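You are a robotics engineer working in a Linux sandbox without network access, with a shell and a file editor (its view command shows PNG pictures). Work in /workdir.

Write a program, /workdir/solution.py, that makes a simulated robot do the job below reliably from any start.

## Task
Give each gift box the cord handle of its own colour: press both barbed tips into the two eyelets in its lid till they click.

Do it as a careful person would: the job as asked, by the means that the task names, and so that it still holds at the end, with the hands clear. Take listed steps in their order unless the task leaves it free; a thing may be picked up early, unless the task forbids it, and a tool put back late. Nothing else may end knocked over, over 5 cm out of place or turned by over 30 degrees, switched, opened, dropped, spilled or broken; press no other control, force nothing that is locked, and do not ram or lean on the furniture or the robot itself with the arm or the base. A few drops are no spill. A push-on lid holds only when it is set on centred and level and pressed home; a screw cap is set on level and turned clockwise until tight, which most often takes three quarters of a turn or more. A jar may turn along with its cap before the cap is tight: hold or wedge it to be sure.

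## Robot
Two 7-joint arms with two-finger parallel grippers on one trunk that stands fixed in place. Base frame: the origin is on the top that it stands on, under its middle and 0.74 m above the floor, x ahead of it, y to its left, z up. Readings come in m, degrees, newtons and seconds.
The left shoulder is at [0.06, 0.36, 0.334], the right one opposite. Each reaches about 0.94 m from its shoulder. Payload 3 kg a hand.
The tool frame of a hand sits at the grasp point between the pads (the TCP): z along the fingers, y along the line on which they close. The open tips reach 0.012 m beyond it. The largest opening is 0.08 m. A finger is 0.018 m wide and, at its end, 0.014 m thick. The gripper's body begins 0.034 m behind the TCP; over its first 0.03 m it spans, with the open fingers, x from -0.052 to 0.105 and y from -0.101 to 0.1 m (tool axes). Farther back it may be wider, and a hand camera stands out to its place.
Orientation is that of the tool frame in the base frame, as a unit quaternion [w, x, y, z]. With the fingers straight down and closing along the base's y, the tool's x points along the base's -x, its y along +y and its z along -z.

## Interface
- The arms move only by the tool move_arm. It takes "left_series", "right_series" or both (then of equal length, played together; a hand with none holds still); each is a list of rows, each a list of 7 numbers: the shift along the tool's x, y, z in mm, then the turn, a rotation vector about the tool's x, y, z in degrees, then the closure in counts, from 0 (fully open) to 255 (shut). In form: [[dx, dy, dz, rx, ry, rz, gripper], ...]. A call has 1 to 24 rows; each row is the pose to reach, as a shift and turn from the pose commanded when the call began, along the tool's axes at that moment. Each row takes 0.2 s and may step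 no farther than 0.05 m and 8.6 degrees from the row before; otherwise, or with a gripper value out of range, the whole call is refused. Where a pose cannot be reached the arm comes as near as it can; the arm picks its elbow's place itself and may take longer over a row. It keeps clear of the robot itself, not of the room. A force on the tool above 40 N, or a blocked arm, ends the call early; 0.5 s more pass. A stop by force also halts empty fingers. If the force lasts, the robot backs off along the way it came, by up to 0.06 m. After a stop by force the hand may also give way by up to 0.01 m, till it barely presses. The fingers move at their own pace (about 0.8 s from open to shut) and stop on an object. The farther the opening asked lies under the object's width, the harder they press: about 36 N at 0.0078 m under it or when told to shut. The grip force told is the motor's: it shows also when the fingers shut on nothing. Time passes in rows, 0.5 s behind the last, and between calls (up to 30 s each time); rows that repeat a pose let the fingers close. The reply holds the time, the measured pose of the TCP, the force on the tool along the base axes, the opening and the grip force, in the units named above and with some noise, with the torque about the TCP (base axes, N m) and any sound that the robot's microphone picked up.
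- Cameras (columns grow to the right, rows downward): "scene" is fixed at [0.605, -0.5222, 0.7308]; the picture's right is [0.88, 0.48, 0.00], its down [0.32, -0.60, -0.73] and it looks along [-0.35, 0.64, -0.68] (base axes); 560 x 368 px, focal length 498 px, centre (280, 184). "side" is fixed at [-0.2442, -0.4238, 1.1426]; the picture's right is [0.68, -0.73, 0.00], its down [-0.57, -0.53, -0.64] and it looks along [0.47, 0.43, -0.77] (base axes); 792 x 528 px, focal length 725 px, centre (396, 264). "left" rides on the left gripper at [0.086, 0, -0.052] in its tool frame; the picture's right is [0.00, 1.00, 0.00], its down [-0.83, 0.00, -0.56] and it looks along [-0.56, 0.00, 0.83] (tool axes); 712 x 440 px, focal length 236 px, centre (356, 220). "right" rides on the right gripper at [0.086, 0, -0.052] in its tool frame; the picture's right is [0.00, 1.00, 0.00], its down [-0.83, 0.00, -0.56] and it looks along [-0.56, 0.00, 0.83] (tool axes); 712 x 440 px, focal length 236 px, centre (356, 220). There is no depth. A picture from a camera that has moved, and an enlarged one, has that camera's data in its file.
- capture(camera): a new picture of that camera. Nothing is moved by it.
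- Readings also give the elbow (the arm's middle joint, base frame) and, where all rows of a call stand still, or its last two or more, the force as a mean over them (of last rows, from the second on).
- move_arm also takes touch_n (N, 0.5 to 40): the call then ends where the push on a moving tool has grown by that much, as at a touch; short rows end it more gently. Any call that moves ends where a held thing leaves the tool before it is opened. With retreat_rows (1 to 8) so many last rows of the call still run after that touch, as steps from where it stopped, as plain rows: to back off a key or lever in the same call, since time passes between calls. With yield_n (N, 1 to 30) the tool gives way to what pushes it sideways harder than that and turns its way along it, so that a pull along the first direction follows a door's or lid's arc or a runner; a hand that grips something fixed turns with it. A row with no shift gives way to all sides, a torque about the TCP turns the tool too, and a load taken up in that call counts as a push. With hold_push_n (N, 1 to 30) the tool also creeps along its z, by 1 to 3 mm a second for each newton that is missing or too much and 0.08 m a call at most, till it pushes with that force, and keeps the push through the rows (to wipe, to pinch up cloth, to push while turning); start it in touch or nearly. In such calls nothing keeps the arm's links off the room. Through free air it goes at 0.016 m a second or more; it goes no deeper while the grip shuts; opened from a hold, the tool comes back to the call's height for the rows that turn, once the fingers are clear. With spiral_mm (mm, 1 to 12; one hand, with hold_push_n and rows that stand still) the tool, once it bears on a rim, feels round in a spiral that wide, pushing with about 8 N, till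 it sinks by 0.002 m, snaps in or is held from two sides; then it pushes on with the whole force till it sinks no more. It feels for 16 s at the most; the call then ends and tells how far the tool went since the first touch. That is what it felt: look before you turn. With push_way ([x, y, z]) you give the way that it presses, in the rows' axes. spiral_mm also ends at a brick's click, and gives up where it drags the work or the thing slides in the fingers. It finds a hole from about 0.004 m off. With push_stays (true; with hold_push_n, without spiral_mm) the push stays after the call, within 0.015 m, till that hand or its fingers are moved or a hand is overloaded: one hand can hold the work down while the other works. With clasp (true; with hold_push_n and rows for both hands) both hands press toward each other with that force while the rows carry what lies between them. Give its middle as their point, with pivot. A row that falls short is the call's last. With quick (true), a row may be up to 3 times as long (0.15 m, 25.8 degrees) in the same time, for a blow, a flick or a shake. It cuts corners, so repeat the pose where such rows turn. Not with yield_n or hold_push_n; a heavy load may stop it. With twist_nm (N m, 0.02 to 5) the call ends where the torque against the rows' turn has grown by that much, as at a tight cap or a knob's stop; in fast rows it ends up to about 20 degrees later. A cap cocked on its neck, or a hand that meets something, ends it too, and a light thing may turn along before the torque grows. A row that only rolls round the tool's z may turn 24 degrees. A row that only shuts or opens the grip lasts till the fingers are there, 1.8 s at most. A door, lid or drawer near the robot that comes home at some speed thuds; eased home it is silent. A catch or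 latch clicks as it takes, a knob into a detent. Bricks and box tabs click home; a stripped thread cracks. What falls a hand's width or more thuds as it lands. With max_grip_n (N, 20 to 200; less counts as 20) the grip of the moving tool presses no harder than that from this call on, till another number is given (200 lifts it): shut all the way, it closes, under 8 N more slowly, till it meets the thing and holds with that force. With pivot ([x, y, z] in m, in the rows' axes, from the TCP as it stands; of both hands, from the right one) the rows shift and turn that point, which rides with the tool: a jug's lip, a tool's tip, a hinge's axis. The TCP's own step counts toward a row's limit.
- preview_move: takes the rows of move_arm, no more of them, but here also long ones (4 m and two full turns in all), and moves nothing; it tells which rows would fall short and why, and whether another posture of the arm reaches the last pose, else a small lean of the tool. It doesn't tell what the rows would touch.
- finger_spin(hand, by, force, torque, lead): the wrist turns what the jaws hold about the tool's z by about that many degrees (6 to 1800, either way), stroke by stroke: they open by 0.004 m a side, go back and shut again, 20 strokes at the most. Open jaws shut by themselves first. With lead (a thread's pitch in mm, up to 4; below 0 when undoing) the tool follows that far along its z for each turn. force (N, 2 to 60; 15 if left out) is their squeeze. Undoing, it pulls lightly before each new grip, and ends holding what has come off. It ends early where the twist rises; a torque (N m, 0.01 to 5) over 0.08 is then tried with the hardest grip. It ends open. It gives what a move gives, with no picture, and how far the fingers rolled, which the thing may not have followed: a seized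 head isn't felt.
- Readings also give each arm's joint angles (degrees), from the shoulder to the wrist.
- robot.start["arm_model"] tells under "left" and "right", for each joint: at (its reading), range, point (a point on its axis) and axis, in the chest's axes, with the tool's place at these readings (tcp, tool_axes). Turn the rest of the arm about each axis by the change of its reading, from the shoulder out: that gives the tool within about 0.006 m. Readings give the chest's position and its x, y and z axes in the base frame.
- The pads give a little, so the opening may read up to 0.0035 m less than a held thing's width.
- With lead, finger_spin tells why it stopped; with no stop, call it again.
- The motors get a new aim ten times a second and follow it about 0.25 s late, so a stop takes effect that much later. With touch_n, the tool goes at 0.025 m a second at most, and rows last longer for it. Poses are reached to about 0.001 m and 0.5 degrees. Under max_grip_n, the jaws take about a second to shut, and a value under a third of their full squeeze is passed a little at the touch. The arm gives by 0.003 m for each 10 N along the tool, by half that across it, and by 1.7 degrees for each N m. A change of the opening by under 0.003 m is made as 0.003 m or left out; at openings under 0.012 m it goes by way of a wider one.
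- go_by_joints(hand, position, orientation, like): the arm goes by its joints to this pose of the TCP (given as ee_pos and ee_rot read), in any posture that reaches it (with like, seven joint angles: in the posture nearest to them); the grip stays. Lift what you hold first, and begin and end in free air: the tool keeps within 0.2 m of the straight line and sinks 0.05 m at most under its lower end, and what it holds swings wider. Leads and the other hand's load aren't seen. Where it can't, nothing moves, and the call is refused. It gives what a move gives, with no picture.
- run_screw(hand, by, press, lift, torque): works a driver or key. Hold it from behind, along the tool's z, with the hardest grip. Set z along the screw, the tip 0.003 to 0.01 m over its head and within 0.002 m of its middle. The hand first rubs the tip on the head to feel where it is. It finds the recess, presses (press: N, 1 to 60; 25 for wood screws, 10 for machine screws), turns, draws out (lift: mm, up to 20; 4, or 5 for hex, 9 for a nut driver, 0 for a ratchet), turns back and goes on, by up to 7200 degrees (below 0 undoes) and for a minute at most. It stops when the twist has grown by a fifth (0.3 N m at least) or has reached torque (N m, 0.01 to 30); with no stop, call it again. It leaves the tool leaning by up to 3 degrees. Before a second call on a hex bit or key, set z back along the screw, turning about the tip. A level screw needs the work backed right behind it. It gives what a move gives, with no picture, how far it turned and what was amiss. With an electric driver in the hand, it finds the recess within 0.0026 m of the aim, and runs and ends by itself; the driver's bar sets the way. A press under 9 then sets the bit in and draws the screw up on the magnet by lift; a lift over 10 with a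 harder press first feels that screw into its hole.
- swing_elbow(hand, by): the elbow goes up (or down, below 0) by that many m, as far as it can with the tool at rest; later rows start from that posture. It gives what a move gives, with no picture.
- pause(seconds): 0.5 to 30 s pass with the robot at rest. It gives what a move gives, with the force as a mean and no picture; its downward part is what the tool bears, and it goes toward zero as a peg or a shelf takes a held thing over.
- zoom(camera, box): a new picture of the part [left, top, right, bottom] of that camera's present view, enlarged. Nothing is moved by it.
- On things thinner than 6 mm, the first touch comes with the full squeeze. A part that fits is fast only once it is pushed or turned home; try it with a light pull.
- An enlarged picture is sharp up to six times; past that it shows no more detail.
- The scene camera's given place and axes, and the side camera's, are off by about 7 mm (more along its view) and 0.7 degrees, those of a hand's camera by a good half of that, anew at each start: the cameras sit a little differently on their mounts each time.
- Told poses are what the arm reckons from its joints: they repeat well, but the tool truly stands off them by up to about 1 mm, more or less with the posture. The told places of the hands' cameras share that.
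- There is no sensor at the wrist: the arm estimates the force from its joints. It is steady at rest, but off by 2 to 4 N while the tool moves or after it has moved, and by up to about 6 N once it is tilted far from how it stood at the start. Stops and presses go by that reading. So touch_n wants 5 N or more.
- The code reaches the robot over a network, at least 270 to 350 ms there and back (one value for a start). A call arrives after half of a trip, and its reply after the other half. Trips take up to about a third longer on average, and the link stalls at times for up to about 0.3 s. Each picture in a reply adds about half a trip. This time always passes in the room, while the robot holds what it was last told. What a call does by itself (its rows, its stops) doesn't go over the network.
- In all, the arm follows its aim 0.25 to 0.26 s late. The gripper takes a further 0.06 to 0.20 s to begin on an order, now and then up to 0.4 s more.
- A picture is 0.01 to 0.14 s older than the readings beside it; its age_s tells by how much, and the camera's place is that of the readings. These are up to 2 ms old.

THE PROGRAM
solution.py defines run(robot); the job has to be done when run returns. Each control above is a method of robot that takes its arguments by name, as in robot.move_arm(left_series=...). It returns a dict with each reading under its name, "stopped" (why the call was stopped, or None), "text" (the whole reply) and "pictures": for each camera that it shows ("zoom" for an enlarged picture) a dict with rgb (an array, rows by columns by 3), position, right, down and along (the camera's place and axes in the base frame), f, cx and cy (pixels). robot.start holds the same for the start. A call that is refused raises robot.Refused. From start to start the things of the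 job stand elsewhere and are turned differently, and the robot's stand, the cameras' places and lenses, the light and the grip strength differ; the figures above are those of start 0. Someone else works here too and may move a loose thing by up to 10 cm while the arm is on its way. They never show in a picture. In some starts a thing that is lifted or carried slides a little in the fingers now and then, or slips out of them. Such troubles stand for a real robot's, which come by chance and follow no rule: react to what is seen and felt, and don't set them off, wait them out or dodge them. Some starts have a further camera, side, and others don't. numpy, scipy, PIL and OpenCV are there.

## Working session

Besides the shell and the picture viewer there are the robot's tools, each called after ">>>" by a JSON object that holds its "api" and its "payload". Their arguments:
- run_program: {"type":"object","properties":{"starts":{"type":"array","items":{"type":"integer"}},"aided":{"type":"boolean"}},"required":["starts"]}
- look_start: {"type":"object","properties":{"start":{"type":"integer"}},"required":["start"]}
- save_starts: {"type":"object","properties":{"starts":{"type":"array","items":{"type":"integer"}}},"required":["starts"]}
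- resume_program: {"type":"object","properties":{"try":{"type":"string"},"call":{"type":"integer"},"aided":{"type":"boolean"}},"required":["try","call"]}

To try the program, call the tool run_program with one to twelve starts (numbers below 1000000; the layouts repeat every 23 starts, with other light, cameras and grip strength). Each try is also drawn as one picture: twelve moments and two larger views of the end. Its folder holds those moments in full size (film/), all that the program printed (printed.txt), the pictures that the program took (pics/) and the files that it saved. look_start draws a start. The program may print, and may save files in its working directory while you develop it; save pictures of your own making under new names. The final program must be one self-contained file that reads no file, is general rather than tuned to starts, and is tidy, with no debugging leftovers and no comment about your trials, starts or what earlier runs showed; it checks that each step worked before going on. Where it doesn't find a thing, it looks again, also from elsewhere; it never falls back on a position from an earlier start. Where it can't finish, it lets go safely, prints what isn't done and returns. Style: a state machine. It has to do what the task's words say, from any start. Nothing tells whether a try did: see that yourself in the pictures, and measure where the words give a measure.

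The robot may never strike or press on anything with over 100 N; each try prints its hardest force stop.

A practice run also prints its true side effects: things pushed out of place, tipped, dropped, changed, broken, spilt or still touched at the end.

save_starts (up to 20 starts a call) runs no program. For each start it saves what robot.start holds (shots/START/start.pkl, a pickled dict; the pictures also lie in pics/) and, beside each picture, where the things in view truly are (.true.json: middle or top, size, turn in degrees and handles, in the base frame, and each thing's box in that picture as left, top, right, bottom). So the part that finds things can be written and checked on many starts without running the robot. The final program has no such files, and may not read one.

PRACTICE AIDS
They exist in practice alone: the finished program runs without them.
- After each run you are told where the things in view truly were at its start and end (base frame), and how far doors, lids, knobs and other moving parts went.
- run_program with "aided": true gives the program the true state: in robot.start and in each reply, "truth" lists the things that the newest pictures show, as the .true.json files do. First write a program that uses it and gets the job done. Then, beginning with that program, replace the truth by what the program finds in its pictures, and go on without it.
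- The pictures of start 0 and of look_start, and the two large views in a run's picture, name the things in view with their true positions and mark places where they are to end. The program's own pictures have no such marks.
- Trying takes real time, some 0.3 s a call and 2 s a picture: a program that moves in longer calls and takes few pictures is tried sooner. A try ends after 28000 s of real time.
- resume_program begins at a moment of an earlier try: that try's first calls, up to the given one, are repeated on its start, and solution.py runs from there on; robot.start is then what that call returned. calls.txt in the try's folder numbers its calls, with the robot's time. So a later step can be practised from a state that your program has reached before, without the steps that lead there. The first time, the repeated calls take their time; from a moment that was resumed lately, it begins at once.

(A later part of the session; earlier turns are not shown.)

```bash
cd /workdir; cat src/d_world.py
```

```text
# ---------------------------------------------------------------- the table and what is on it

@dataclass(eq=False)
class Box:
    hue: float
    middle: np.ndarray
    angle: float
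    seated: list = field(default_factory=lambda: [False, False])
    mishaps: int = 0
    refused: list = field(default_factory=list)

    @property
    def empty(self):
        return [which for which in (0, 1) if not self.seated[which]]

    @property
    def anchor(self):
        """Where the cord leaves the tip that is in, or None."""
        return self.eyelet(self.seated.index(True)) + SLEEVE_LENGTH * UP if any(self.seated) else None

    def eyelet(self, which):
        return self.middle + (which - 0.5) * EYELET_GAP * heading(self.angle)

    def corners(self):
        axes = np.array([heading(self.angle), heading(self.angle + 90.0), UP])
        return self.middle * [1, 1, 0.5] + (np.array(list(product((-1, 1), repeat=3))) * BOX_HALF) @ axes


@dataclass(eq=False)
class Tip:
    """A tip that lies flat: the middle of its sleeve's front face and its barb's heading.

    It is covered when another handle lies across its cord.
    """
    box: Box
    front: np.ndarray
    angle: float
    score: float = 0.0
    covered: bool = False

    @property
    def middle(self):
        return self.front - SLEEVE_LENGTH / 2 * heading(self.angle)

    @property
    def grip(self):
        return self.front - GRIP_BACK * heading(self.angle)

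    def is_apart_from(self, other):
        return np.linalg.norm(self.middle - other.middle) > 0.011


@dataclass(eq=False)
class Hold:
    """A tip in the fingers: its nose in the tool frame, and its slant from the tool's x toward the tool's z.

    Its yaw is how far it points out of the plane between the pads.
    """
    nose: np.ndarray
    slant: float
    yaw: float = 0.0
    is_seen: bool = True

    @classmethod
    def of(cls, tip, place, turn):
        axis = unit(heading(tip.angle) @ turn * [1, 0, 1])
        return cls((tip.grip - place) @ turn * [1, 0, 1] + (BARB_LENGTH + GRIP_BACK) * axis, bearing(axis[::2]))

    @property
    def axis(self):
        return heading(self.slant)[[0, 2, 1]]

    @property
    def middle(self):
        return self.nose - TIP_LENGTH / 2 * self.axis

    @property
    def stick_out(self):
        return self.nose @ self.axis

    @property
    def is_fit_to_press(self):
        """Whether the tip slants so that the hand can set it upright, and is held near the end of its sleeve."""
        return 27.0 < self.slant < 62.0 and abs(self.yaw) < 5.0 and 0.026 < self.stick_out < 0.0355

    def is_like(self, other):
        return length(self.nose - other.nose) < 0.0013 and abs(self.slant - other.slant) < 3.0

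    def upright(self, place, angle):
        """The hand's pose that has the nose at a place, pointing down."""
        return pose_with(self.nose, place, angle, 90.0 - self.slant)


class World:
    """What the arms have to keep clear of."""

    def __init__(self):
        self.boxes = []
        self.tips = []
        self.cords = {}
        self.chart_foot = 0.52

    def distance(self, points, arm=None):
        """From points to the nearest thing on the table or round it; for an arm, the other arm is one of them."""
        x, y, z = np.moveaxis(points, -1, 0)
        behind = x - self.chart_foot
        gaps = [np.maximum(0.486 * z - 0.874 * behind, z - 0.235), 0.19 - behind, 0.56 - np.abs(y),
                rod_distance(points, (0, 0, 0), (0, 0, 0.04), 0.06),
                block_distance(points, (-0.015, 0, 0.1), 0.0, (0.1, 0.035, 0.02)),
                rod_distance(points, *POLE)]
        if arm is not None:
            gaps += [rod_distance(points, *ends, 0.125) for ends in zip(arm.neighbour, arm.neighbour[1:])]
        for box in self.boxes:
            gaps.append(block_distance(points, box.middle * [1, 1, 0.5], box.angle, BOX_HALF))
            gaps += [rod_distance(points, box.eyelet(which), box.eyelet(which) + 0.02 * UP, 0.007)
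                     for which in (0, 1) if box.seated[which]]
        return np.min(gaps, 0)

    def hand_cost(self, arm, place, turn, slack=0.0):
        """How tight it is for the hand at each tool pose; infinite where it would touch."""
        body = place[:, None] + HAND_BODY[:, :3] @ turn.transpose(0, 2, 1)
        fingers = place[:, None] + HAND_FINGERS[:, :3] @ turn.transpose(0, 2, 1)
        gaps = np.minimum(self.distance(body, arm), rod_distance(body, arm.foot, arm.foot + 0.08 * UP, 0.11))
        room = (np.minimum(gaps + slack, body[..., 2] + 0.004) - HAND_BODY[:, 3]).min(1)
        return 2 * squeeze(room, 0.005, 0.025) + squeeze(self.distance(fingers).min(1) + slack / 3, 0.001, 0.004)

    def cord_gap(self, start, end, boxes):
        """How far from a line on the table the handles of these boxes keep, but for a few specks."""
        places = np.vstack([np.ones((6, 3))] + [self.cords[box] for box in boxes if box in self.cords])
        return np.partition(rod_distance(places * LEVEL, start * LEVEL, end * LEVEL, 0.0), 5)[5]

    def tangle(self, start, end, box):
        """How likely this box's handle is to catch another when laid along a line: from 0 to 1."""
        gap = self.cord_gap(start, end, [other for other in self.boxes if other is not box])
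        return float(np.clip((0.06 - gap) / 0.05, 0.0, 1.0) ** 2)

    def table_room(self, arms, start, end):
        """How far a line on the table keeps from the boxes, the chart and the robot."""
        places = np.linspace(start, end, 6) * LEVEL + 0.03 * UP
        return min(self.distance(places, arm).min() for arm in arms)

    def arm_cost(self, arm, joints, slack=0.0):
        """How tight it is for the arm in each posture; the elbow, whose place is unsure, shuns the cameras' pole."""
        links = arm.chain.link_spheres(joints)
        room = np.minimum(self.distance(links, arm), links[..., 2]).min(1) - LINK_RADIUS + slack
        from_pole = rod_distance(links, *POLE).min(1) - LINK_RADIUS + slack
        return squeeze(room, 0.005, 0.05) + 4.0 * squeeze(from_pole, 0.015, 0.06)


def squeeze(room, least, ample):
    """A cost that is nothing with ample room, 1 with the least, and infinite below that."""
    return np.where(room < least, np.inf, np.clip((ample - room) / (ample - least), 0.0, 1.0) ** 2)


# ---------------------------------------------------------------- planning

@dataclass(eq=False)
class Plan:
    """Poses for a hand to follow, with the arm's postures at the first and the last of them."""
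    cost: float
    arm: Arm
    poses: np.ndarray
    joints: tuple
    about: object = None

    def is_like(self, other):
        off = np.abs(self.poses[-1] - other.poses[-1])
        return self.arm is other.arm and off[:3].max() < 0.03 and np.abs(wrap(off[3:])).max() < 12.0


def easiest(plans):
    return sorted((plan for plan in plans if np.isfinite(plan.cost)), key=lambda plan: plan.cost)


def least_cost(plans):
    return min((plan.cost for plan in plans), default=np.inf)


def rehearse(world, arm, joints, paths, slack=0.0):
    """The strain on an arm that follows each path from a posture at its first pose.

    Near a limit of one of its joints, the elbow's apart, the robot swings the arm in ways that can't be foreseen.
    So it does where a nearly straight wrist has to whirl round.
    """
    strain = world.arm_cost(arm, joints, slack)
    for k in range(1, paths.shape[1]):
        change = paths[:, k] - paths[:, k - 1]
        change[:, 3] = wrap(change[:, 3])
        count = int((np.abs(change) / [0.07, 0.07, 0.07, 15.0, 15.0]).max()) + 1
        for step in range(1, count + 1):
            before = joints
            joints, margins = arm.chain.solve(*frames(paths[:, k - 1] + change * step / count), before, rounds=4)
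            margins = margins + 250.0 * slack
            limits = squeeze(margins.min(1), 4.0, 22.0) + 3.0 * squeeze(np.delete(margins, 3, 1).min(1), 4.0, 16.0)
            whirl = np.clip(np.abs(joints - before)[:, 4] / 15.0 - 1.5, 0.0, 3.0)
            strain = np.maximum(strain, limits + whirl + world.arm_cost(arm, joints, slack))
    return joints, strain


def rate(world, arm, options, key=0):
    """Plans for those options (path, cost of its own, what it is about) that the arm can follow, easiest first.

    The postures are sought at the pose numbered key.
    """
    if not options:
        return []
    paths = np.array([option[0] for option in options], float)
    place, turn = frames(paths)
    tight = np.zeros(len(paths))
    for k in sorted(range(paths.shape[1]), key=lambda k: abs(k - key)):
        free = np.isfinite(tight)
        tight[free] = np.maximum(tight[free], world.hand_cost(arm, place[free, k], turn[free, k]))
    index = np.flatnonzero(np.isfinite(tight))
    joints, count = arm.chain.seeds(place[index, key], turn[index, key])
    index = np.repeat(index, count)
    for k in range(key, -1, -1):
        joints, margins = arm.chain.solve(place[index, k], turn[index, k], joints, fresh=k == key)
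        keep = np.flatnonzero(margins.min(1) > 4.0)
        keep = keep[np.unique(np.c_[index[keep], np.round(joints[keep] / 8.0)], return_index=True, axis=0)[1]]
        index, joints = index[keep], joints[keep]
    if not len(index):
        return []
    last, strain = rehearse(world, arm, joints, paths[index])
    total = tight[index] + strain + (joints[:, 2] ** 2 + last[:, 2] ** 2) / 200.0 ** 2
    best = {(index[i], *np.round(joints[i, 4:] / 90.0)): i for i in np.argsort(-total)}
    return easiest(Plan(total[i] + options[n][1], arm, paths[n], (joints[i], last[i]), options[n][2])
                   for (n, *_), i in best.items())


def routes(world, arm, start, goal, load=None):
    """(cost, postures to go through) for the ways from one posture to another, easiest first.

    The load is the box whose handle is in the hand. It is carried low over the open table;
    where its cord is fast in the box, the hand stays near there and turns little.
    """
    anchor = load and load.anchor
    ends, turns = arm.chain.forward(np.array([start, goal]))[:2]
    cramped = np.isinf(world.hand_cost(arm, ends[:1], turns[:1]) + world.arm_cost(arm, start[None]))[0]
    ways = [[goal]]
    if anchor is None:
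        ways += [[(start + goal) / 2 + [swing, -lift, 0, -lift / 2, 0, 0, 0], goal]
                 for lift, swing in product((15, 30), (0, -25, 25))] + [[PARK_JOINTS, goal]]
    for count in (1, 2, 3):
        share = np.arange(1, count + 1)[:, None] / (count + 1)
        places = ends[0] + (ends[1] - ends[0]) * share + 0.02 * UP
        joints, margins = arm.chain.solve(places, turns[0], start + (goal - start) * share, lever=0.0)
        if margins.min() > 2.0:
            ways.append([*joints, goal])

    def cost(way):
        stops = [start, *way]
        joints = np.vstack([np.linspace(a, b, 24 // len(way) + 2)[1:] for a, b in zip(stops, stops[1:])])
        place, turn = arm.chain.forward(joints)[:2]
        tight = world.hand_cost(arm, place, turn) + world.arm_cost(arm, joints)
        escape = np.argmax(np.isfinite(tight)) if cramped else 0
        dip = max(ends[:, 2].min() - 0.02 - place[:, 2].min(), 0.0)
        total = tight[escape:].max() + 0.5 * escape + 30 * dip + 0.1 * len(way)
        if load is not None:
            total += 8 * np.maximum(place.max(0) - [load.middle[0], np.inf, CARRY_Z + 0.04], 0.0).sum()
        if anchor is not None:
            swing = length(spin_of(turn[:-1].transpose(0, 2, 1) @ turn[1:])).sum()
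            total += squeeze(CORD_LENGTH - np.linalg.norm(place - anchor, axis=1).max(), 0.025, 0.05)
            total += (np.degrees(swing) / 180.0) ** 4
        return float(total)

    return sorted((way for way in zip(map(cost, ways), ways) if np.isfinite(way[0])), key=lambda way: way[0])


def effort(start, goal):
    return float((((goal - start) / 250.0) ** 2).sum())


def reached_from(world, start, plans, load=None, count=6):
    """The easiest of the plans when the way to them from a posture is counted in."""
    plans = easiest(replace(plan, cost=plan.cost + effort(start, plan.joints[0])) for plan in plans)[:count]
    for plan in plans:
        ways = routes(world, plan.arm, start, plan.joints[0], load)
        plan.cost += ways[0][0] if ways else np.inf
    return easiest(plans)


def grasp_pose(tip, angle, tilt):
    """The pose that has the sleeve between the pads and the fingers' lowest edge just off the table."""
    return np.r_[tip.grip[:2], finger_drop(tilt) + (0.001 if abs(tilt) > 20.0 else 0.002), angle, tilt]


def way_down(grasp, box):
    """Straight down to a grasp, from as high as the tip can be lifted again."""
    return [at_height(grasp, 0.14 if any(box.seated) else CARRY_Z), raised(grasp, 0.11), raised(grasp, 0.035), grasp]


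def way_in(hold, eyelet, angle):
    """From over the eyelet to the seat, and away along the fingers."""
    seat = hold.upright(eyelet - BARB_LENGTH * UP, angle)
    return [hold.upright(eyelet + HOVER * UP, angle), seat, backed_off(seat)]


def crowding(world, tip):
    """The cost of cords and tips where the fingers close on a tip; another handle's cord may be lifted along."""
    place, side = tip.grip, heading(tip.angle + 90.0)
    own = min(world.cord_gap(place + 0.02 * way, place + 0.026 * way, [tip.box]) for way in (side, -side))
    other = world.cord_gap(place - 0.024 * side, place + 0.024 * side, set(world.boxes) - {tip.box})
    blocked = any(length(near.middle - place - 0.021 * way) < 0.02
                  for near, way in product(set(world.tips) - {tip}, (side, -side)))
    return 1.5 * (own < 0.008) + 7.0 * (other < 0.014) + 8.0 * blocked + 4.0 * tip.covered


def usual_hold(slant):
    """How a tip sits in fingers that took it leaning toward its barb."""
    tip = Tip(None, SLEEVE_RADIUS * UP, 0.0)
    return Hold.of(tip, *frames(grasp_pose(tip, 180.0, -slant)))


def slant_cost(slant):
    return ((slant - SLANTS[0]) / 15.0) ** 2


def plan_takes(world, arm, tips, slant, skews=(0.0,)):
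    """Plans for taking any of these tips with the fingers leaning toward the barb."""
    def has_room(tip, skew):
        """At the steepest slant the hand's heel is too low to pass over another tip."""
        heel = tip.front - HEEL_BACK * heading(tip.angle + skew)
        others = [other for other in world.tips if other.box is not tip.box]
        return slant < max(SLANTS) or all(length(other.middle - heel) > 0.04 for other in others)

    options = [(way_down(grasp_pose(tip, tip.angle + 180.0 + skew, -slant), tip.box), slant_cost(slant) + SKEWS[skew], tip)
               for tip, skew in product(tips, skews) if has_room(tip, skew)]
    return rate(world, arm, options, key=3)


def plan_any_take(world, arm, tips, turns=(180.0,), skews=(0.0,)):
    """Plans for taking a tip in whatever way there is room for; with the camera over its barb it can be regripped."""
    options = [(way_down(grasp_pose(tip, tip.angle + turn + skew, tilt), tip.box),
                (tilt / 60.0) ** 2 + DETOUR_COST * (not turn) + SKEWS[skew] / 2, tip)
               for tip, turn, skew, tilt in product(tips, turns, skews, (-42, -28, -14, 0, 14, 24))]
    return rate(world, arm, options, key=3)


def plan_last_eyelet(world, arm, hold, box):
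    """Plans for pressing a held tip into the eyelet that is left."""
    which, = box.empty
    eyelet = box.eyelet(which)
    to_first = bearing(box.middle - eyelet)
    options = [([hold.upright(eyelet + 0.08 * UP, angle)] + way_in(hold, eyelet, angle),
                float(abs(wrap(angle + 180.0 - to_first)) < 25.0), which) for angle in PRESS_HEADINGS]
    return rate(world, arm, options, key=2)


def plan_first_eyelet(world, arm, hold, box, ways_out):
    """Plans for letting the hanging tip down on the table and going on from there to an eyelet in view."""
    seats = rate(world, arm, [(way_in(hold, box.eyelet(which), angle), 0.0, (which, angle))
                              for which, angle in product((0, 1), PRESS_HEADINGS)], key=1)
    seats, plans = sorted({seat.about for seat in seats}), []
    for swings in ((0.0,), (-35.0, 35.0), (-75.0, 75.0)):
        options = []
        for (which, out, cost), (there, angle), swing in product(ways_out, seats, swings):
            if which == there and abs(wrap(out - angle)) >= 75.0:
                last = way_in(hold, box.eyelet(which), angle)
                path = []
                for far, z, upright, share in LAY_OUT_PATH:
                    place = last[0][:3] + far * heading(out) - share * HANG_AHEAD * heading(angle + share * swing)
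                    path.append(np.r_[place[:2], z, angle + share * swing, last[0][4] - upright])
                options.append((path + last, cost + abs(swing) / 100.0, which))
        plans += rate(world, arm, options, key=len(LAY_OUT_PATH) + 1)
        if least_cost(plans) < 4.0:
            break
    return easiest(plans)


def second_tip_costs(world, arms, tips):
    """For places where the second tip of a box might lie: how hard it would be to take it at all, and to press it in."""
    any_way, direct = dict.fromkeys(tips, 10.0), dict.fromkeys(tips, 10.0)
    for arm in arms:
        for take in plan_any_take(world, arm, tips):
            any_way[take.about] = min(any_way[take.about], take.cost)
        for slant in SLANTS:
            presses = plan_last_eyelet(world, arm, usual_hold(slant), tips[0].box)
            for take, press in product(plan_takes(world, arm, tips, slant), presses):
                twist = (wrap(press.poses[0, 3] - take.poses[0, 3]) / 130.0) ** 4
                cost = take.cost + press.cost + effort(take.joints[0], press.joints[0]) + twist
                direct[take.about] = min(direct[take.about], cost)
    return np.array(list(any_way.values())), np.array(list(direct.values()))


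def lay_outs(world, arms, box):
    """For a box without tips: (eyelet, heading from it, cost) for each good way to lay out the second tip."""
    found = []
    for which in () if any(box.seated) else (0, 1):
        tips = [Tip(box, (box.eyelet(which) + LAY_OUT * heading(out)) * LEVEL + SLEEVE_RADIUS * UP, out)
                for out in range(60, 301, 10)]
        box.seated[which] = True
        any_way, direct = second_tip_costs(world, arms, tips)
        box.seated[which] = False
        costs = gaussian_filter1d(0.8 * any_way + 0.2 * direct, 1.0, mode="constant", cval=10.0) + 0.5 * direct.min()
        for tip, cost in zip(tips, costs):
            line = tip.front - 0.06 * heading(tip.angle), tip.front + 0.02 * heading(tip.angle)
            if world.table_room(arms, *line) > 0.025:
                found.append((which, tip.angle, cost + 6.0 * world.tangle(*line, box)))
    return sorted(found, key=lambda way: way[2])[:10]


def plan_press(world, arm, hold, box, ways_out):
    """Plans for pressing a held tip into the box; those that came to nothing before cost more."""
    if any(box.seated):
        plans = plan_last_eyelet(world, arm, hold, box)
    else:
        plans = plan_first_eyelet(world, arm, hold, box, ways_out)
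    return easiest(replace(plan, cost=plan.cost + 4.0 * sum(map(plan.is_like, box.refused))) for plan in plans)


def plan_presses(world, arms, box):
    """For each arm and slant: the plans for pressing the box's next tip in."""
    ways_out = lay_outs(world, arms, box)
    return {(arm, slant): plan_press(world, arm, usual_hold(slant), box, ways_out)
            for arm, slant in product(arms, SLANTS)}


def onward_cost(world, joints, presses, box):
    """How hard it is to get from a posture to the best of these presses; only a tethered tip may have no way there."""
    return least_cost(reached_from(world, joints, presses, box) if any(box.seated) else presses)


def plan_handle(world, arms, box, tips):
    """Plans for taking one of these tips, with what follows counted in: pressing it in, or else a regrip first."""
    plans, presses = [], plan_presses(world, arms, box)
    for arm in arms:
        for slant in SLANTS:
            plans += [replace(take, cost=take.cost + onward_cost(world, take.joints[0], presses[arm, slant], box))
                      for take in plan_takes(world, arm, tips, slant, SKEWS)[:4]]
        rest = min(least_cost(ways) + HAND_OVER_COST * (presser is not arm) for (presser, _), ways in presses.items())
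        plans += [replace(take, cost=take.cost + DETOUR_COST + min(rest, 20.0) + any(box.seated))
                  for take in plan_any_take(world, arm, tips, (180.0, 0.0), SKEWS)]
    return easiest(plans)


def free_spots(world, arms, box):
    """(cost, tip, where its cord comes from) for places where a box's tip can be laid."""
    def lying(place, angle):
        return Tip(box, place * LEVEL + SLEEVE_RADIUS * UP, angle)

    if any(box.seated):
        turns = LAY_TURNS + (DOUBLING_TURNS if box.mishaps > 4 else ())
        spots = [((turn / 90.0) ** 2, lying(box.anchor + (LAY_OUT - abs(turn) / 4000) * heading(out), out + turn),
                  box.anchor + 0.08 * heading(out)) for out, turn in product(range(70, 291, 10), turns)]
    else:
        tips = [lying(np.array([x, y, 0.0]), angle) for x, y, angle in
                product((0.16, 0.22, 0.28, 0.34), np.arange(-0.4, 0.41, 0.08), range(0, 360, 30))]
        spots = [(0.3 * bool(bend), tip, tip.front - TRAIL * heading(tip.angle + bend))
                 for tip, bend in product(tips, (0, -50, 50))]
    return [(cost + 6.0 * world.tangle(source, tip.front, box), tip, source) for cost, tip, source in spots
            if world.table_room(arms, source, tip.front) > 0.025]


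def later_costs(world, presses, tips):
    """For places where a tip might be left: how hard it would be for either hand to take it and press it in."""
    costs = dict.fromkeys(tips, 20.0)
    for (arm, slant), plans in presses.items():
        for take in plan_takes(world, arm, list(costs), slant) if plans else []:
            costs[take.about] = min(costs[take.about], HAND_OVER_COST + take.cost + least_cost(plans))
    return [costs[tip] for tip in tips]


def plan_lay_down(world, arms, arm, hold, box, regrip):
    """Plans for laying the held tip flat, or with its barb a little up, and its cord drawn out behind it.

    Those that are about a tip end with a new grip on it, the others with the hand drawn back.
    """
    backward = hold.axis[0] < 0
    flat = -wrap(hold.slant - 180.0 * backward)
    tilts = {np.clip(flat - up, -50.0, 24.0): up / 15.0 for up in ((0.0,) if backward else (BARB_UP, 0.0))}
    gripped = hold.nose - (BARB_LENGTH + GRIP_BACK) * hold.axis
    stops = ((0.0, 0.12),) if any(box.seated) else ((1.0, 0.32), (1.0, 0.245), (0.45, 0.115))
    spots, presses, plans = free_spots(world, arms, box), plan_presses(world, arms, box), []
    slants = [slant for slant in SLANTS if regrip and not backward and presses[arm, slant]]
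    for slant in slants + [None] if spots else []:
        takes = [grasp_pose(tip, tip.angle + 180.0, -(slant or SLANTS[0])) for _, tip, _ in spots]
        tight = world.hand_cost(arm, *frames(takes))
        if not slant:
            tight = np.minimum(tight, 3.0) + later_costs(world, presses, [tip for _, tip, _ in spots])
        options = []
        for ((cost, tip, source), take, more), tilt in product(zip(spots, takes, tight), tilts):
            place = take[:3] * LEVEL + SLEEVE_RADIUS * UP - 0.003 * tilts[tilt] * heading(tip.angle)
            end = pose_with(gripped, place, take[3] - 180.0 * backward, tilt)
            end[2] = max(end[2], grasp_pose(tip, 0.0, tilt)[2]) + 0.001
            back = np.r_[(source - end[:3])[:2], 0.0, 0.0, 0.0]
            last = take if slant else backed_off(end)
            path = [at_height(end + share * back, z) for share, z in stops] + [raised(end, 0.025), end]
            options.append((path + [last, at_height(last, 0.14)], cost + more + tilts[tilt], tip if slant else None))
        options = sorted(options, key=lambda option: option[1])[:400]
        for plan in rate(world, arm, options, key=len(stops) + 2)[:8]:
            onward = onward_cost(world, plan.joints[-1], presses[arm, slant], box) if slant else 0.0
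            plans.append(replace(plan, cost=plan.cost + onward + slant_cost(slant or SLANTS[0])))
    return easiest(plans)


def plan_put_back(world, arm, grasp, box):
    """Plans for putting the held tip back where it was taken."""
    return rate(world, arm, [(way_down(grasp, box) + [raised(grasp, 0.035), raised(grasp, 0.11)], 40.0, None)], key=3)
```

```bash
cd /workdir; cat src/e_job.py
```

```text
# ---------------------------------------------------------------- the job

class Job:
    """The state machine: each state is a method that returns the next one, or None at the end."""

    def __init__(self, robot):
        self.arms = [Arm(robot, side) for side in ("right", "left")]
        self.world = World()
        self.plan = None
        self.tip = None
        self.hold = None
        self.taken_at = None
        self.eyelet = None
        self.felt_lid = LID_Z
        self.tried = []
        self.refused = []
        self.misses = 0
        self.looks = 0
        self.reseats = 0

    @property
    def box(self):
        return self.tip.box

    @property
    def open_boxes(self):
        return [box for box in self.world.boxes if box.empty and box.mishaps < PATIENCE]

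    # Moves and looks that several states use.

    def rise(self, z):
        if self.arm.place[2] < z - 0.005:
            self.arm.follow([at_height(self.arm.pose, z)])

    def travel(self, joints, load=None):
        """Bring the working arm to a posture; tell whether it got there."""
        self.arm.parked = False
        for attempt in range(4):
            ways = routes(self.world, self.arm, self.arm.joints, joints, load)
            if not ways and load is None:
                self.rise(min(self.arm.place[2] + 0.1, 0.45))
            elif ways and all(self.arm.swing_to(stop) for stop in ways[attempt % len(ways)][1]):
                return True
            elif not ways or self.arm.reply.get("stopped"):
                break
        return False

    def park(self):
        if not self.arm.parked:
            self.rise(0.2)
            self.arm.parked = self.travel(PARK_JOINTS)

    def work_with(self, arm):
        if arm is not self.arm:
            self.park()
            self.arm = arm

    def go_to_any(self, poses):
        """Bring the empty hand to the easiest of these poses; the earlier ones are preferred."""
        plans = rate(self.world, self.arm, [([pose], 0.3 * k, None) for k, pose in enumerate(poses)])
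        plans = easiest(replace(plan, cost=plan.cost + effort(self.arm.joints, plan.joints[0])) for plan in plans)
        return any(self.travel(plan.joints[0]) for plan in plans[:2])

    def overview(self, x, y, z):
        """A view of the table from a camera place high over it, or None."""
        if self.go_to_any([pose_with(CAMERA_AT, np.array([x, y, z]), angle, -20.0) for angle in (0.0, 15.0, -15.0)]):
            return self.arm.look(np.array([x - 0.02, y, 0.0]), 0.61 * z)
        return None

    def boxes_moved(self, view):
        """Put each box where the view shows it; tell whether one was far from where it was thought to be."""
        moved = False
        for box in self.world.boxes:
            seen = find_box(view, box.hue, self.world.chart_foot + 0.02)
            if seen is None:
                continue
            turn = wrap(2 * (seen.angle - box.angle)) / 2
            seen.angle, seen.seated = box.angle + turn, box.seated
            far = length(seen.middle - box.middle) > 0.014 or abs(turn) > 10.0
            if far and (settle_on_eyelets(view, seen, 0.014) or not box.empty):
                box.middle, box.angle, moved = seen.middle, seen.angle, True
        return moved

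    def find_tip_again(self, radius):
        """Look closely where the chosen tip was; tell whether it is still about there."""
        old = self.tip
        traces = Traces(self.arm.look(old.middle, radius), self.box, self.world.boxes, old.middle, radius, radius / 110)
        guesses = [np.r_[(old.grip + (GRIP_BACK + ahead) * heading(angle))[:2], angle]
                   for ahead, angle in product((0.0, 0.006), old.angle + np.array([0.0, -22.0, 22.0]))]
        tip = max(map(traces.tip_near, guesses), key=lambda tip: tip.score)
        if tip.score < 0.7 or tip.is_apart_from(old) or abs(wrap(tip.angle - old.angle)) > 35.0:
            return False
        self.tip = tip
        return True

    def see_hold(self):
        """How the tip sits between the fingers, or None if it isn't seen there."""
        arm = self.arm
        return fit_hold(arm.look(arm.place + arm.turn @ self.hold.middle, 0.028), arm.place, arm.turn, self.hold)

    def still_held(self):
        """Check that the tip is in the fingers, and note how it sits there now."""
        if self.arm.holds:
            self.hold = self.see_hold() or replace(self.hold, is_seen=False)
        return self.arm.holds

    def over_eyelet(self, height):
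        """The pose that has the nose so high over the place that is to be tried."""
        angle, off = self.plan.poses[-3, 3], SEARCH[self.misses]
        shift = off[0] * heading(angle) + off[1] * heading(angle + 90.0) + height * UP
        return self.hold.upright(self.eyelet + shift, angle)

    def way_to_hover(self):
        """Down to over the eyelet; where there is room, by a way that leaves the slack cord lying to one side."""
        hover, across = self.over_eyelet(HOVER), heading(self.box.angle + 90.0)
        across = across * np.sign(across @ heading(hover[3]))
        for far in (0.05, 0.04, 0.03, -0.05, -0.04, -0.03) if any(self.box.seated) else ():
            aside = hover + np.r_[far * across, 0.0, 0.0]
            way = [raised(aside, 0.05), raised(aside, -0.005), hover]
            if all(map(self.is_free, way)) and self.has_room(way, 0.004):
                return way
        return [hover]

    def is_free(self, pose):
        return np.isfinite(self.world.hand_cost(self.arm, *frames([pose]), slack=0.003)[0])

    def has_room(self, poses, slack=0.0):
        """Whether the arm, from the posture that it has now, keeps off its limits and the room on this way."""
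        arm = self.arm
        return np.isfinite(rehearse(self.world, arm, arm.joints[None], np.array([[arm.pose, *poses]]), slack)[1][0])

    def set_out(self, plan, load=None):
        """Go to a plan's first pose; tell whether the rest of it can be followed from there."""
        rest = plan.poses[1:]
        return self.travel(plan.joints[0], load) and self.has_room(rest, 0.004) and self.arm.reaches(rest)

    def glide(self, poses, **options):
        """Go through the poses for as long as there is room for the arm; tell whether the last was reached."""
        return all(self.has_room([pose], 0.012) and self.arm.follow([pose], **options) for pose in poses)

    def sight_eyelet(self, view):
        """Note where a view shows the eyelet, at the height that the lid is taken to have."""
        seen = find_eyelet(view, self.eyelet, 0.008)
        self.eyelet = self.eyelet if seen is None else seen

    def tries_at(self, tip):
        return sum(not tip.is_apart_from(plan.about) for plan in self.tried)

    def untried(self, plans):
        return [plan for plan in plans if not any(plan.is_like(old) for old in self.refused)]

    def another_way(self):
        self.refused.append(self.plan)
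        self.box.refused.append(self.plan)
        return self.carry

    def mishap(self, state):
        self.box.mishaps += 1
        return state

    def set_down(self, regrip):
        """Lay the held tip on the table, or else as low as the hand can go; tell the plan that was followed."""
        world, arm, box = self.world, self.arm, self.box
        self.rise(0.13 if any(box.seated) else CARRY_Z)
        self.refused = []
        plans = plan_lay_down(world, self.arms, arm, self.hold, box, regrip)
        plans += plan_put_back(world, arm, self.taken_at, box)
        while arm.holds and len(self.refused) < 4:
            plan = next(iter(reached_from(world, arm.joints, self.untried(plans), box, 34)), None)
            if plan is None:
                break
            if self.set_out(plan, box) and self.glide(plan.poses[1:-3], stride=0.025):
                arm.follow(plan.poses[-3:-2], touch_n=10.0)
                return plan
            self.refused.append(plan)
        lower = list(takewhile(self.is_free, (at_height(arm.pose, z) for z in np.arange(arm.place[2], 0.04, -0.01))))
        if arm.holds and lower:
            arm.follow(lower[-1:], touch_n=10.0)
        return None

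    # The states.

    def start(self):
        """Take both hands up and out of the way."""
        for arm in self.arms:
            arm.set_opening(OPENING)
            arm.follow([at_height(arm.pose, 0.45) - [0.06, 0, 0, 0, 0]])
        for self.arm in self.arms[::-1]:
            self.park()
        return self.find_boxes

    def find_boxes(self):
        """Find the boxes by their colours and their eyelets."""
        world = self.world
        for place in VIEWPOINTS:
            view = self.overview(*place)
            for hue in [] if view is None else vivid_hues(view):
                box = find_box(view, hue, 1.0) if all(abs(wrap(hue - box.hue)) > 25 for box in world.boxes) else None
                if box and settle_on_eyelets(view, box, 0.016):
                    world.boxes.append(box)
            if len(world.boxes) >= USUAL_BOXES:
                break
        if not world.boxes:
            return self.finish
        world.chart_foot = max(box.corners()[:, 0].max() for box in world.boxes)
        return self.calibrate

    def calibrate(self):
        """Find how each hand's camera sits on its mount, from views of the eyelets."""
        for arm in self.arms:
            self.work_with(arm)
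            for _ in range(3):
                view = self.overview(*VIEWPOINTS[0])
                if view is None:
                    continue
                self.boxes_moved(view)
                views, middle = [view], np.mean([box.middle for box in self.world.boxes], 0)
                for far, angle, tilt in CALIBRATION_VIEWS:
                    if self.go_to_any([looking_at(middle, far + more, angle + turn, tilt)
                                       for more, turn in product((0.0, 0.04), (0.0, 10.0, -10.0))]):
                        views.append(arm.look())
                mount = fit_mount(views, np.array([box.eyelet(which) for box in self.world.boxes for which in (0, 1)]))
                if mount is not None:
                    arm.mount = mount
                    break
        return self.survey

    def survey(self):
        """See where the boxes stand and the loose tips lie now."""
        world = self.world
        if not self.open_boxes:
            return self.finish
        world.tips = []
        for place in VIEWPOINTS:
            view = self.overview(*place)
            if view is None:
                continue
            self.boxes_moved(view)
            for box in world.boxes:
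                settle_on_eyelets(view, box, 0.012)
                traces = Traces(view, box, world.boxes, np.array([0.1, 0.0, 0.0]), 0.55, 0.0015)
                known = [tip for tip in world.tips if tip.box is box]
                tips = [tip for tip in traces.tips() if tip.front[0] < world.chart_foot + 0.02
                        and all(tip.is_apart_from(other) for other in known)]
                world.tips += sorted(tips, key=self.tries_at)[:len(box.empty) - len(known)]
                if not known:
                    world.cords[box] = traces.places
            if all(any(tip.box is box for tip in world.tips) for box in self.open_boxes):
                break
        return self.choose

    def choose(self):
        """Pick a tip, a hand and a way to take it; a handle that is half in is preferred."""
        world, plans = self.world, []
        for box in self.open_boxes:
            tips = [tip for tip in world.tips if tip.box is box]
            plans += plan_handle(world, self.arms, box, tips) if tips else []
        costs = {tip: crowding(world, tip) - 4.0 * any(tip.box.seated) for tip in world.tips}
        for plan in plans:
            plan.cost += costs[plan.about] + 0.2 * (plan.arm is not self.arm)
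            plan.cost += sum(0.5 + 3.0 * plan.is_like(old) for old in self.tried if not plan.about.is_apart_from(old.about))
        if plans:
            self.plan = easiest(plans)[0]
            self.tip = self.plan.about
            return self.approach
        for box in self.open_boxes:
            box.mishaps += PATIENCE // 2
        self.work_with(self.arms[self.arm is self.arms[0]])
        return self.survey

    def approach(self):
        """Come down over the tip, checking on the way that it and the boxes are where they were."""
        plan, arm, first = self.plan, self.plan.arm, self.tip
        self.work_with(arm)
        self.tried.append(plan)
        if not (self.set_out(plan) and arm.follow(plan.poses[1:2])):
            return self.mishap(self.choose)
        if self.boxes_moved(arm.look()) or not self.find_tip_again(0.09):
            return self.mishap(self.survey)

        def grasp():
            return grasp_pose(self.tip, plan.poses[3, 3] + wrap(self.tip.angle - first.angle), plan.poses[3, 4])

        if not (self.is_free(grasp()) and self.glide([raised(grasp(), 0.035)]) and self.find_tip_again(0.05)):
            return self.mishap(self.let_go)
        arm.follow([raised(grasp(), 0.02), grasp()], touch_n=12.0)
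        return self.grasp if length(arm.place - grasp()[:3]) < 0.005 else self.mishap(self.let_go)

    def grasp(self):
        """Shut the fingers on the sleeve and lift it; a tip that they have to turn into line takes a second squeeze."""
        arm = self.arm
        is_askew = abs(wrap(2 * (arm.pose[3] - self.tip.angle))) / 2 > 6.0
        for width in (0.008, CAGE, 0.0) if is_askew else (0.0,):
            arm.grip(width)
        if not arm.holds:
            return self.mishap(self.let_go)
        self.hold, self.taken_at, self.refused = Hold.of(self.tip, arm.place, arm.turn), arm.pose, []
        self.rise(0.05)
        return self.carry if self.still_held() else self.mishap(self.let_go)

    def carry(self):
        """Take the tip toward an eyelet, if it sits well in the fingers and there is a way."""
        world, arm, box = self.world, self.arm, self.box
        if arm.holds:
            self.rise(0.13 if any(box.seated) else CARRY_Z)
        if not self.still_held():
            return self.mishap(self.let_go)
        if box.mishaps >= PATIENCE or len(self.refused) > 3 or not (self.hold.is_seen or box.mishaps > 5):
            return self.put_away
        if not self.hold.is_fit_to_press:
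            return self.lay_down
        plans = plan_press(world, arm, self.hold, box, lay_outs(world, self.arms, box))
        plans = reached_from(world, arm.joints, self.untried(plans), box, 10)
        if not plans:
            return self.lay_down
        self.plan, self.misses, self.looks, self.reseats = plans[0], 0, 0, 0
        return self.locate_eyelet if self.set_out(self.plan, box) else self.another_way()

    def locate_eyelet(self):
        """Measure the eyelet with this hand's own camera on the way down, and bring the barb over it."""
        arm, box, which = self.arm, self.box, self.plan.about
        if not self.still_held():
            return self.mishap(self.let_go)
        if self.boxes_moved(arm.look()) or not self.hold.is_fit_to_press:
            return self.mishap(self.carry)
        way = list(self.plan.poses[1:-3])
        while way and not arm.sees(box.eyelet(which)):
            if not self.glide([way.pop(0)], stride=0.025):
                return self.another_way()
        view = arm.look(box.middle, 0.06)
        settle_on_eyelets(view, box, 0.012)
        self.eyelet = box.eyelet(which)
        self.sight_eyelet(view)
        return self.line_up if self.glide(way + self.way_to_hover(), stride=0.025) else self.another_way()

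    def line_up(self):
        """From close by, correct the eyelet's place across the line of sight."""
        arm = self.arm
        if not self.still_held():
            return self.mishap(self.let_go)
        seen, side = find_eyelet(arm.look(self.eyelet, 0.02), self.eyelet, 0.004), arm.turn[:, 1] * LEVEL
        if seen is not None and abs(side @ (seen - self.eyelet)) < 0.0017:
            self.eyelet = self.eyelet + side * (side @ (seen - self.eyelet))
        return self.aim if self.hold.is_seen else self.another_way()

    def aim(self):
        """Set the barb upright just over the eyelet, anew for as long as it shifts in the fingers."""
        for _ in range(4):
            before, seat = self.hold, self.over_eyelet(-BARB_LENGTH)
            if not (before.is_fit_to_press and self.is_free(seat)):
                return self.mishap(self.carry)
            if not (self.has_room([seat], 0.008) and self.arm.follow([self.over_eyelet(AIM_HEIGHT)], stride=0.012)):
                break
            if not self.still_held():
                return self.mishap(self.let_go)
            if self.hold.is_like(before):
                return self.press
        return self.another_way()

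    def press(self):
        """Push down in short steps till the barb clicks.

        The arm's give tells how hard it bears. The lid stops the barb dead; in the eyelet it sinks on under the load.
        """
        arm = self.arm
        top, at_rest = arm.place[2], arm.read("wrist_force")
        height = top + (arm.turn @ self.hold.nose)[2] - self.eyelet[2]
        asked, gone, give, sunk, inside = 0.0, 0.0, 0.0, 0.0, False
        for step in (0.006, *[0.002] * 3, *[0.003] * 6):
            free = arm.nudge(SIDE_GIVE * (arm.read("wrist_force") - at_rest) * LEVEL * inside - step * UP)
            advance = top - arm.place[2] - gone
            sunk += advance * (give > 0.001)
            asked, gone, give = asked + step, gone + advance, give + step - advance
            inside = gone - height > (0.001 if sunk > 0.0008 else 0.0055)
            if "snap" in arm.reply["text"]:
                arm.nudge(-0.0025 * UP)
                arm.nudge(max(asked + 0.0015 - (top - arm.place[2]), 0.0) * UP)
                self.box.seated[self.plan.about], self.box.refused = True, []
                return self.let_go
            has_slid = gone - height > 0.015 or arm.place[2] - finger_drop(arm.pose[4]) < self.eyelet[2] + 0.002
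            if not free or has_slid or give > (0.0075 + 0.001 * self.reseats if inside else 0.0034):
                break
        if inside and give > 0.002 and self.reseats < 3 and arm.holds:
            arm.nudge((give - 0.001) * free * UP)
            return self.reseat
        arm.nudge((asked + max(AIM_HEIGHT - height, 0.0)) * UP)
        self.misses += 1
        self.felt_lid = self.eyelet[2] + height - gone
        if inside or self.misses == len(SEARCH) or abs(self.felt_lid - LID_Z) > 0.0055:
            return self.mishap(self.put_away)
        is_news = not self.looks or abs(self.felt_lid - self.eyelet[2]) > 0.0012
        return self.look_again if is_news and self.looks < 3 else self.aim

    def look_again(self):
        """After a miss, measure the eyelet anew from straight above, at the height where the lid was felt."""
        self.eyelet, self.misses, self.looks = np.r_[self.eyelet[:2], self.felt_lid], 0, self.looks + 1
        if self.glide([self.over_eyelet(0.07)], stride=0.02):
            self.sight_eyelet(self.arm.look(self.eyelet, 0.03))
        return self.line_up if self.glide(self.way_to_hover(), stride=0.02) else self.another_way()

    def reseat(self):
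        """With the barb part way in, let the tip stand free, and take hold of it as it stands."""
        arm = self.arm
        self.reseats += 1
        arm.grip(CAGE)
        standing = self.see_hold()
        if standing is not None:
            self.eyelet = self.eyelet + arm.turn[:, 1] * LEVEL * (standing.nose[1] - self.hold.nose[1])
        self.hold.nose = self.hold.nose - max(self.hold.stick_out - BARB_LENGTH - GRIP_BACK, 0.0) * self.hold.axis
        arm.follow([self.over_eyelet(-0.007)], stride=0.012)
        arm.grip(0.0)
        return self.press if arm.holds else self.mishap(self.let_go)

    def lay_down(self):
        """Lay the tip flat where the fingers can take a better hold of it."""
        self.plan = self.set_down(regrip=True)
        return self.mishap(self.regrip if self.plan and self.plan.about and self.arm.holds else self.let_go)

    def put_away(self):
        """Lay the tip flat in order to look at everything anew."""
        self.set_down(regrip=False)
        return self.mishap(self.let_go)

    def regrip(self):
        """With the tip lying between them, open the fingers a little and lean them toward its barb."""
        arm, take = self.arm, self.plan.poses[-2]
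        self.tip = self.plan.about
        arm.grip(CAGE)
        arm.follow([raised(take, 0.002)], touch_n=12.0)
        if self.find_tip_again(0.03) and self.is_free(grasp_pose(self.tip, *take[3:])):
            take = grasp_pose(self.tip, *take[3:])
        arm.follow([take], touch_n=12.0)
        return self.grasp if length(arm.place - take[:3]) < 0.005 else self.let_go

    def let_go(self):
        """Open the fingers and draw the hand back along them, then up."""
        arm = self.arm
        arm.grip(OPENING)
        if arm.place[2] < 0.12 and self.is_free(backed_off(arm.pose)):
            arm.follow([backed_off(arm.pose)], stride=0.015)
        self.rise(0.2)
        return self.survey

    def recover(self):
        """After a step that broke off: put down what is held and look at everything anew."""
        if not self.world.boxes:
            return self.find_boxes
        return self.put_away if self.arm.holds else self.let_go

    def finish(self):
        """Take the hands out of the way."""
        for self.arm in (self.arm, *self.arms):
            self.park()
        return None

    def report(self):
        if not self.world.boxes:
            print("Not done: no gift box was found.")
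        for box in self.world.boxes:
            if box.empty:
                print(f"Not done: {len(box.empty)} of 2 tips aren't in the box at {box.middle[:2].round(2)}.")


def run(robot):
    job = Job(robot)
    state, fallbacks = job.start, [job.finish, job.let_go] + [job.recover] * MOST_FAULTS
    while state:
        try:
            state = state()
        except Exception as fault:
            print(f"The step {state.__name__} broke off: {fault}")
            state = fallbacks.pop() if fallbacks else None
    job.report()
```

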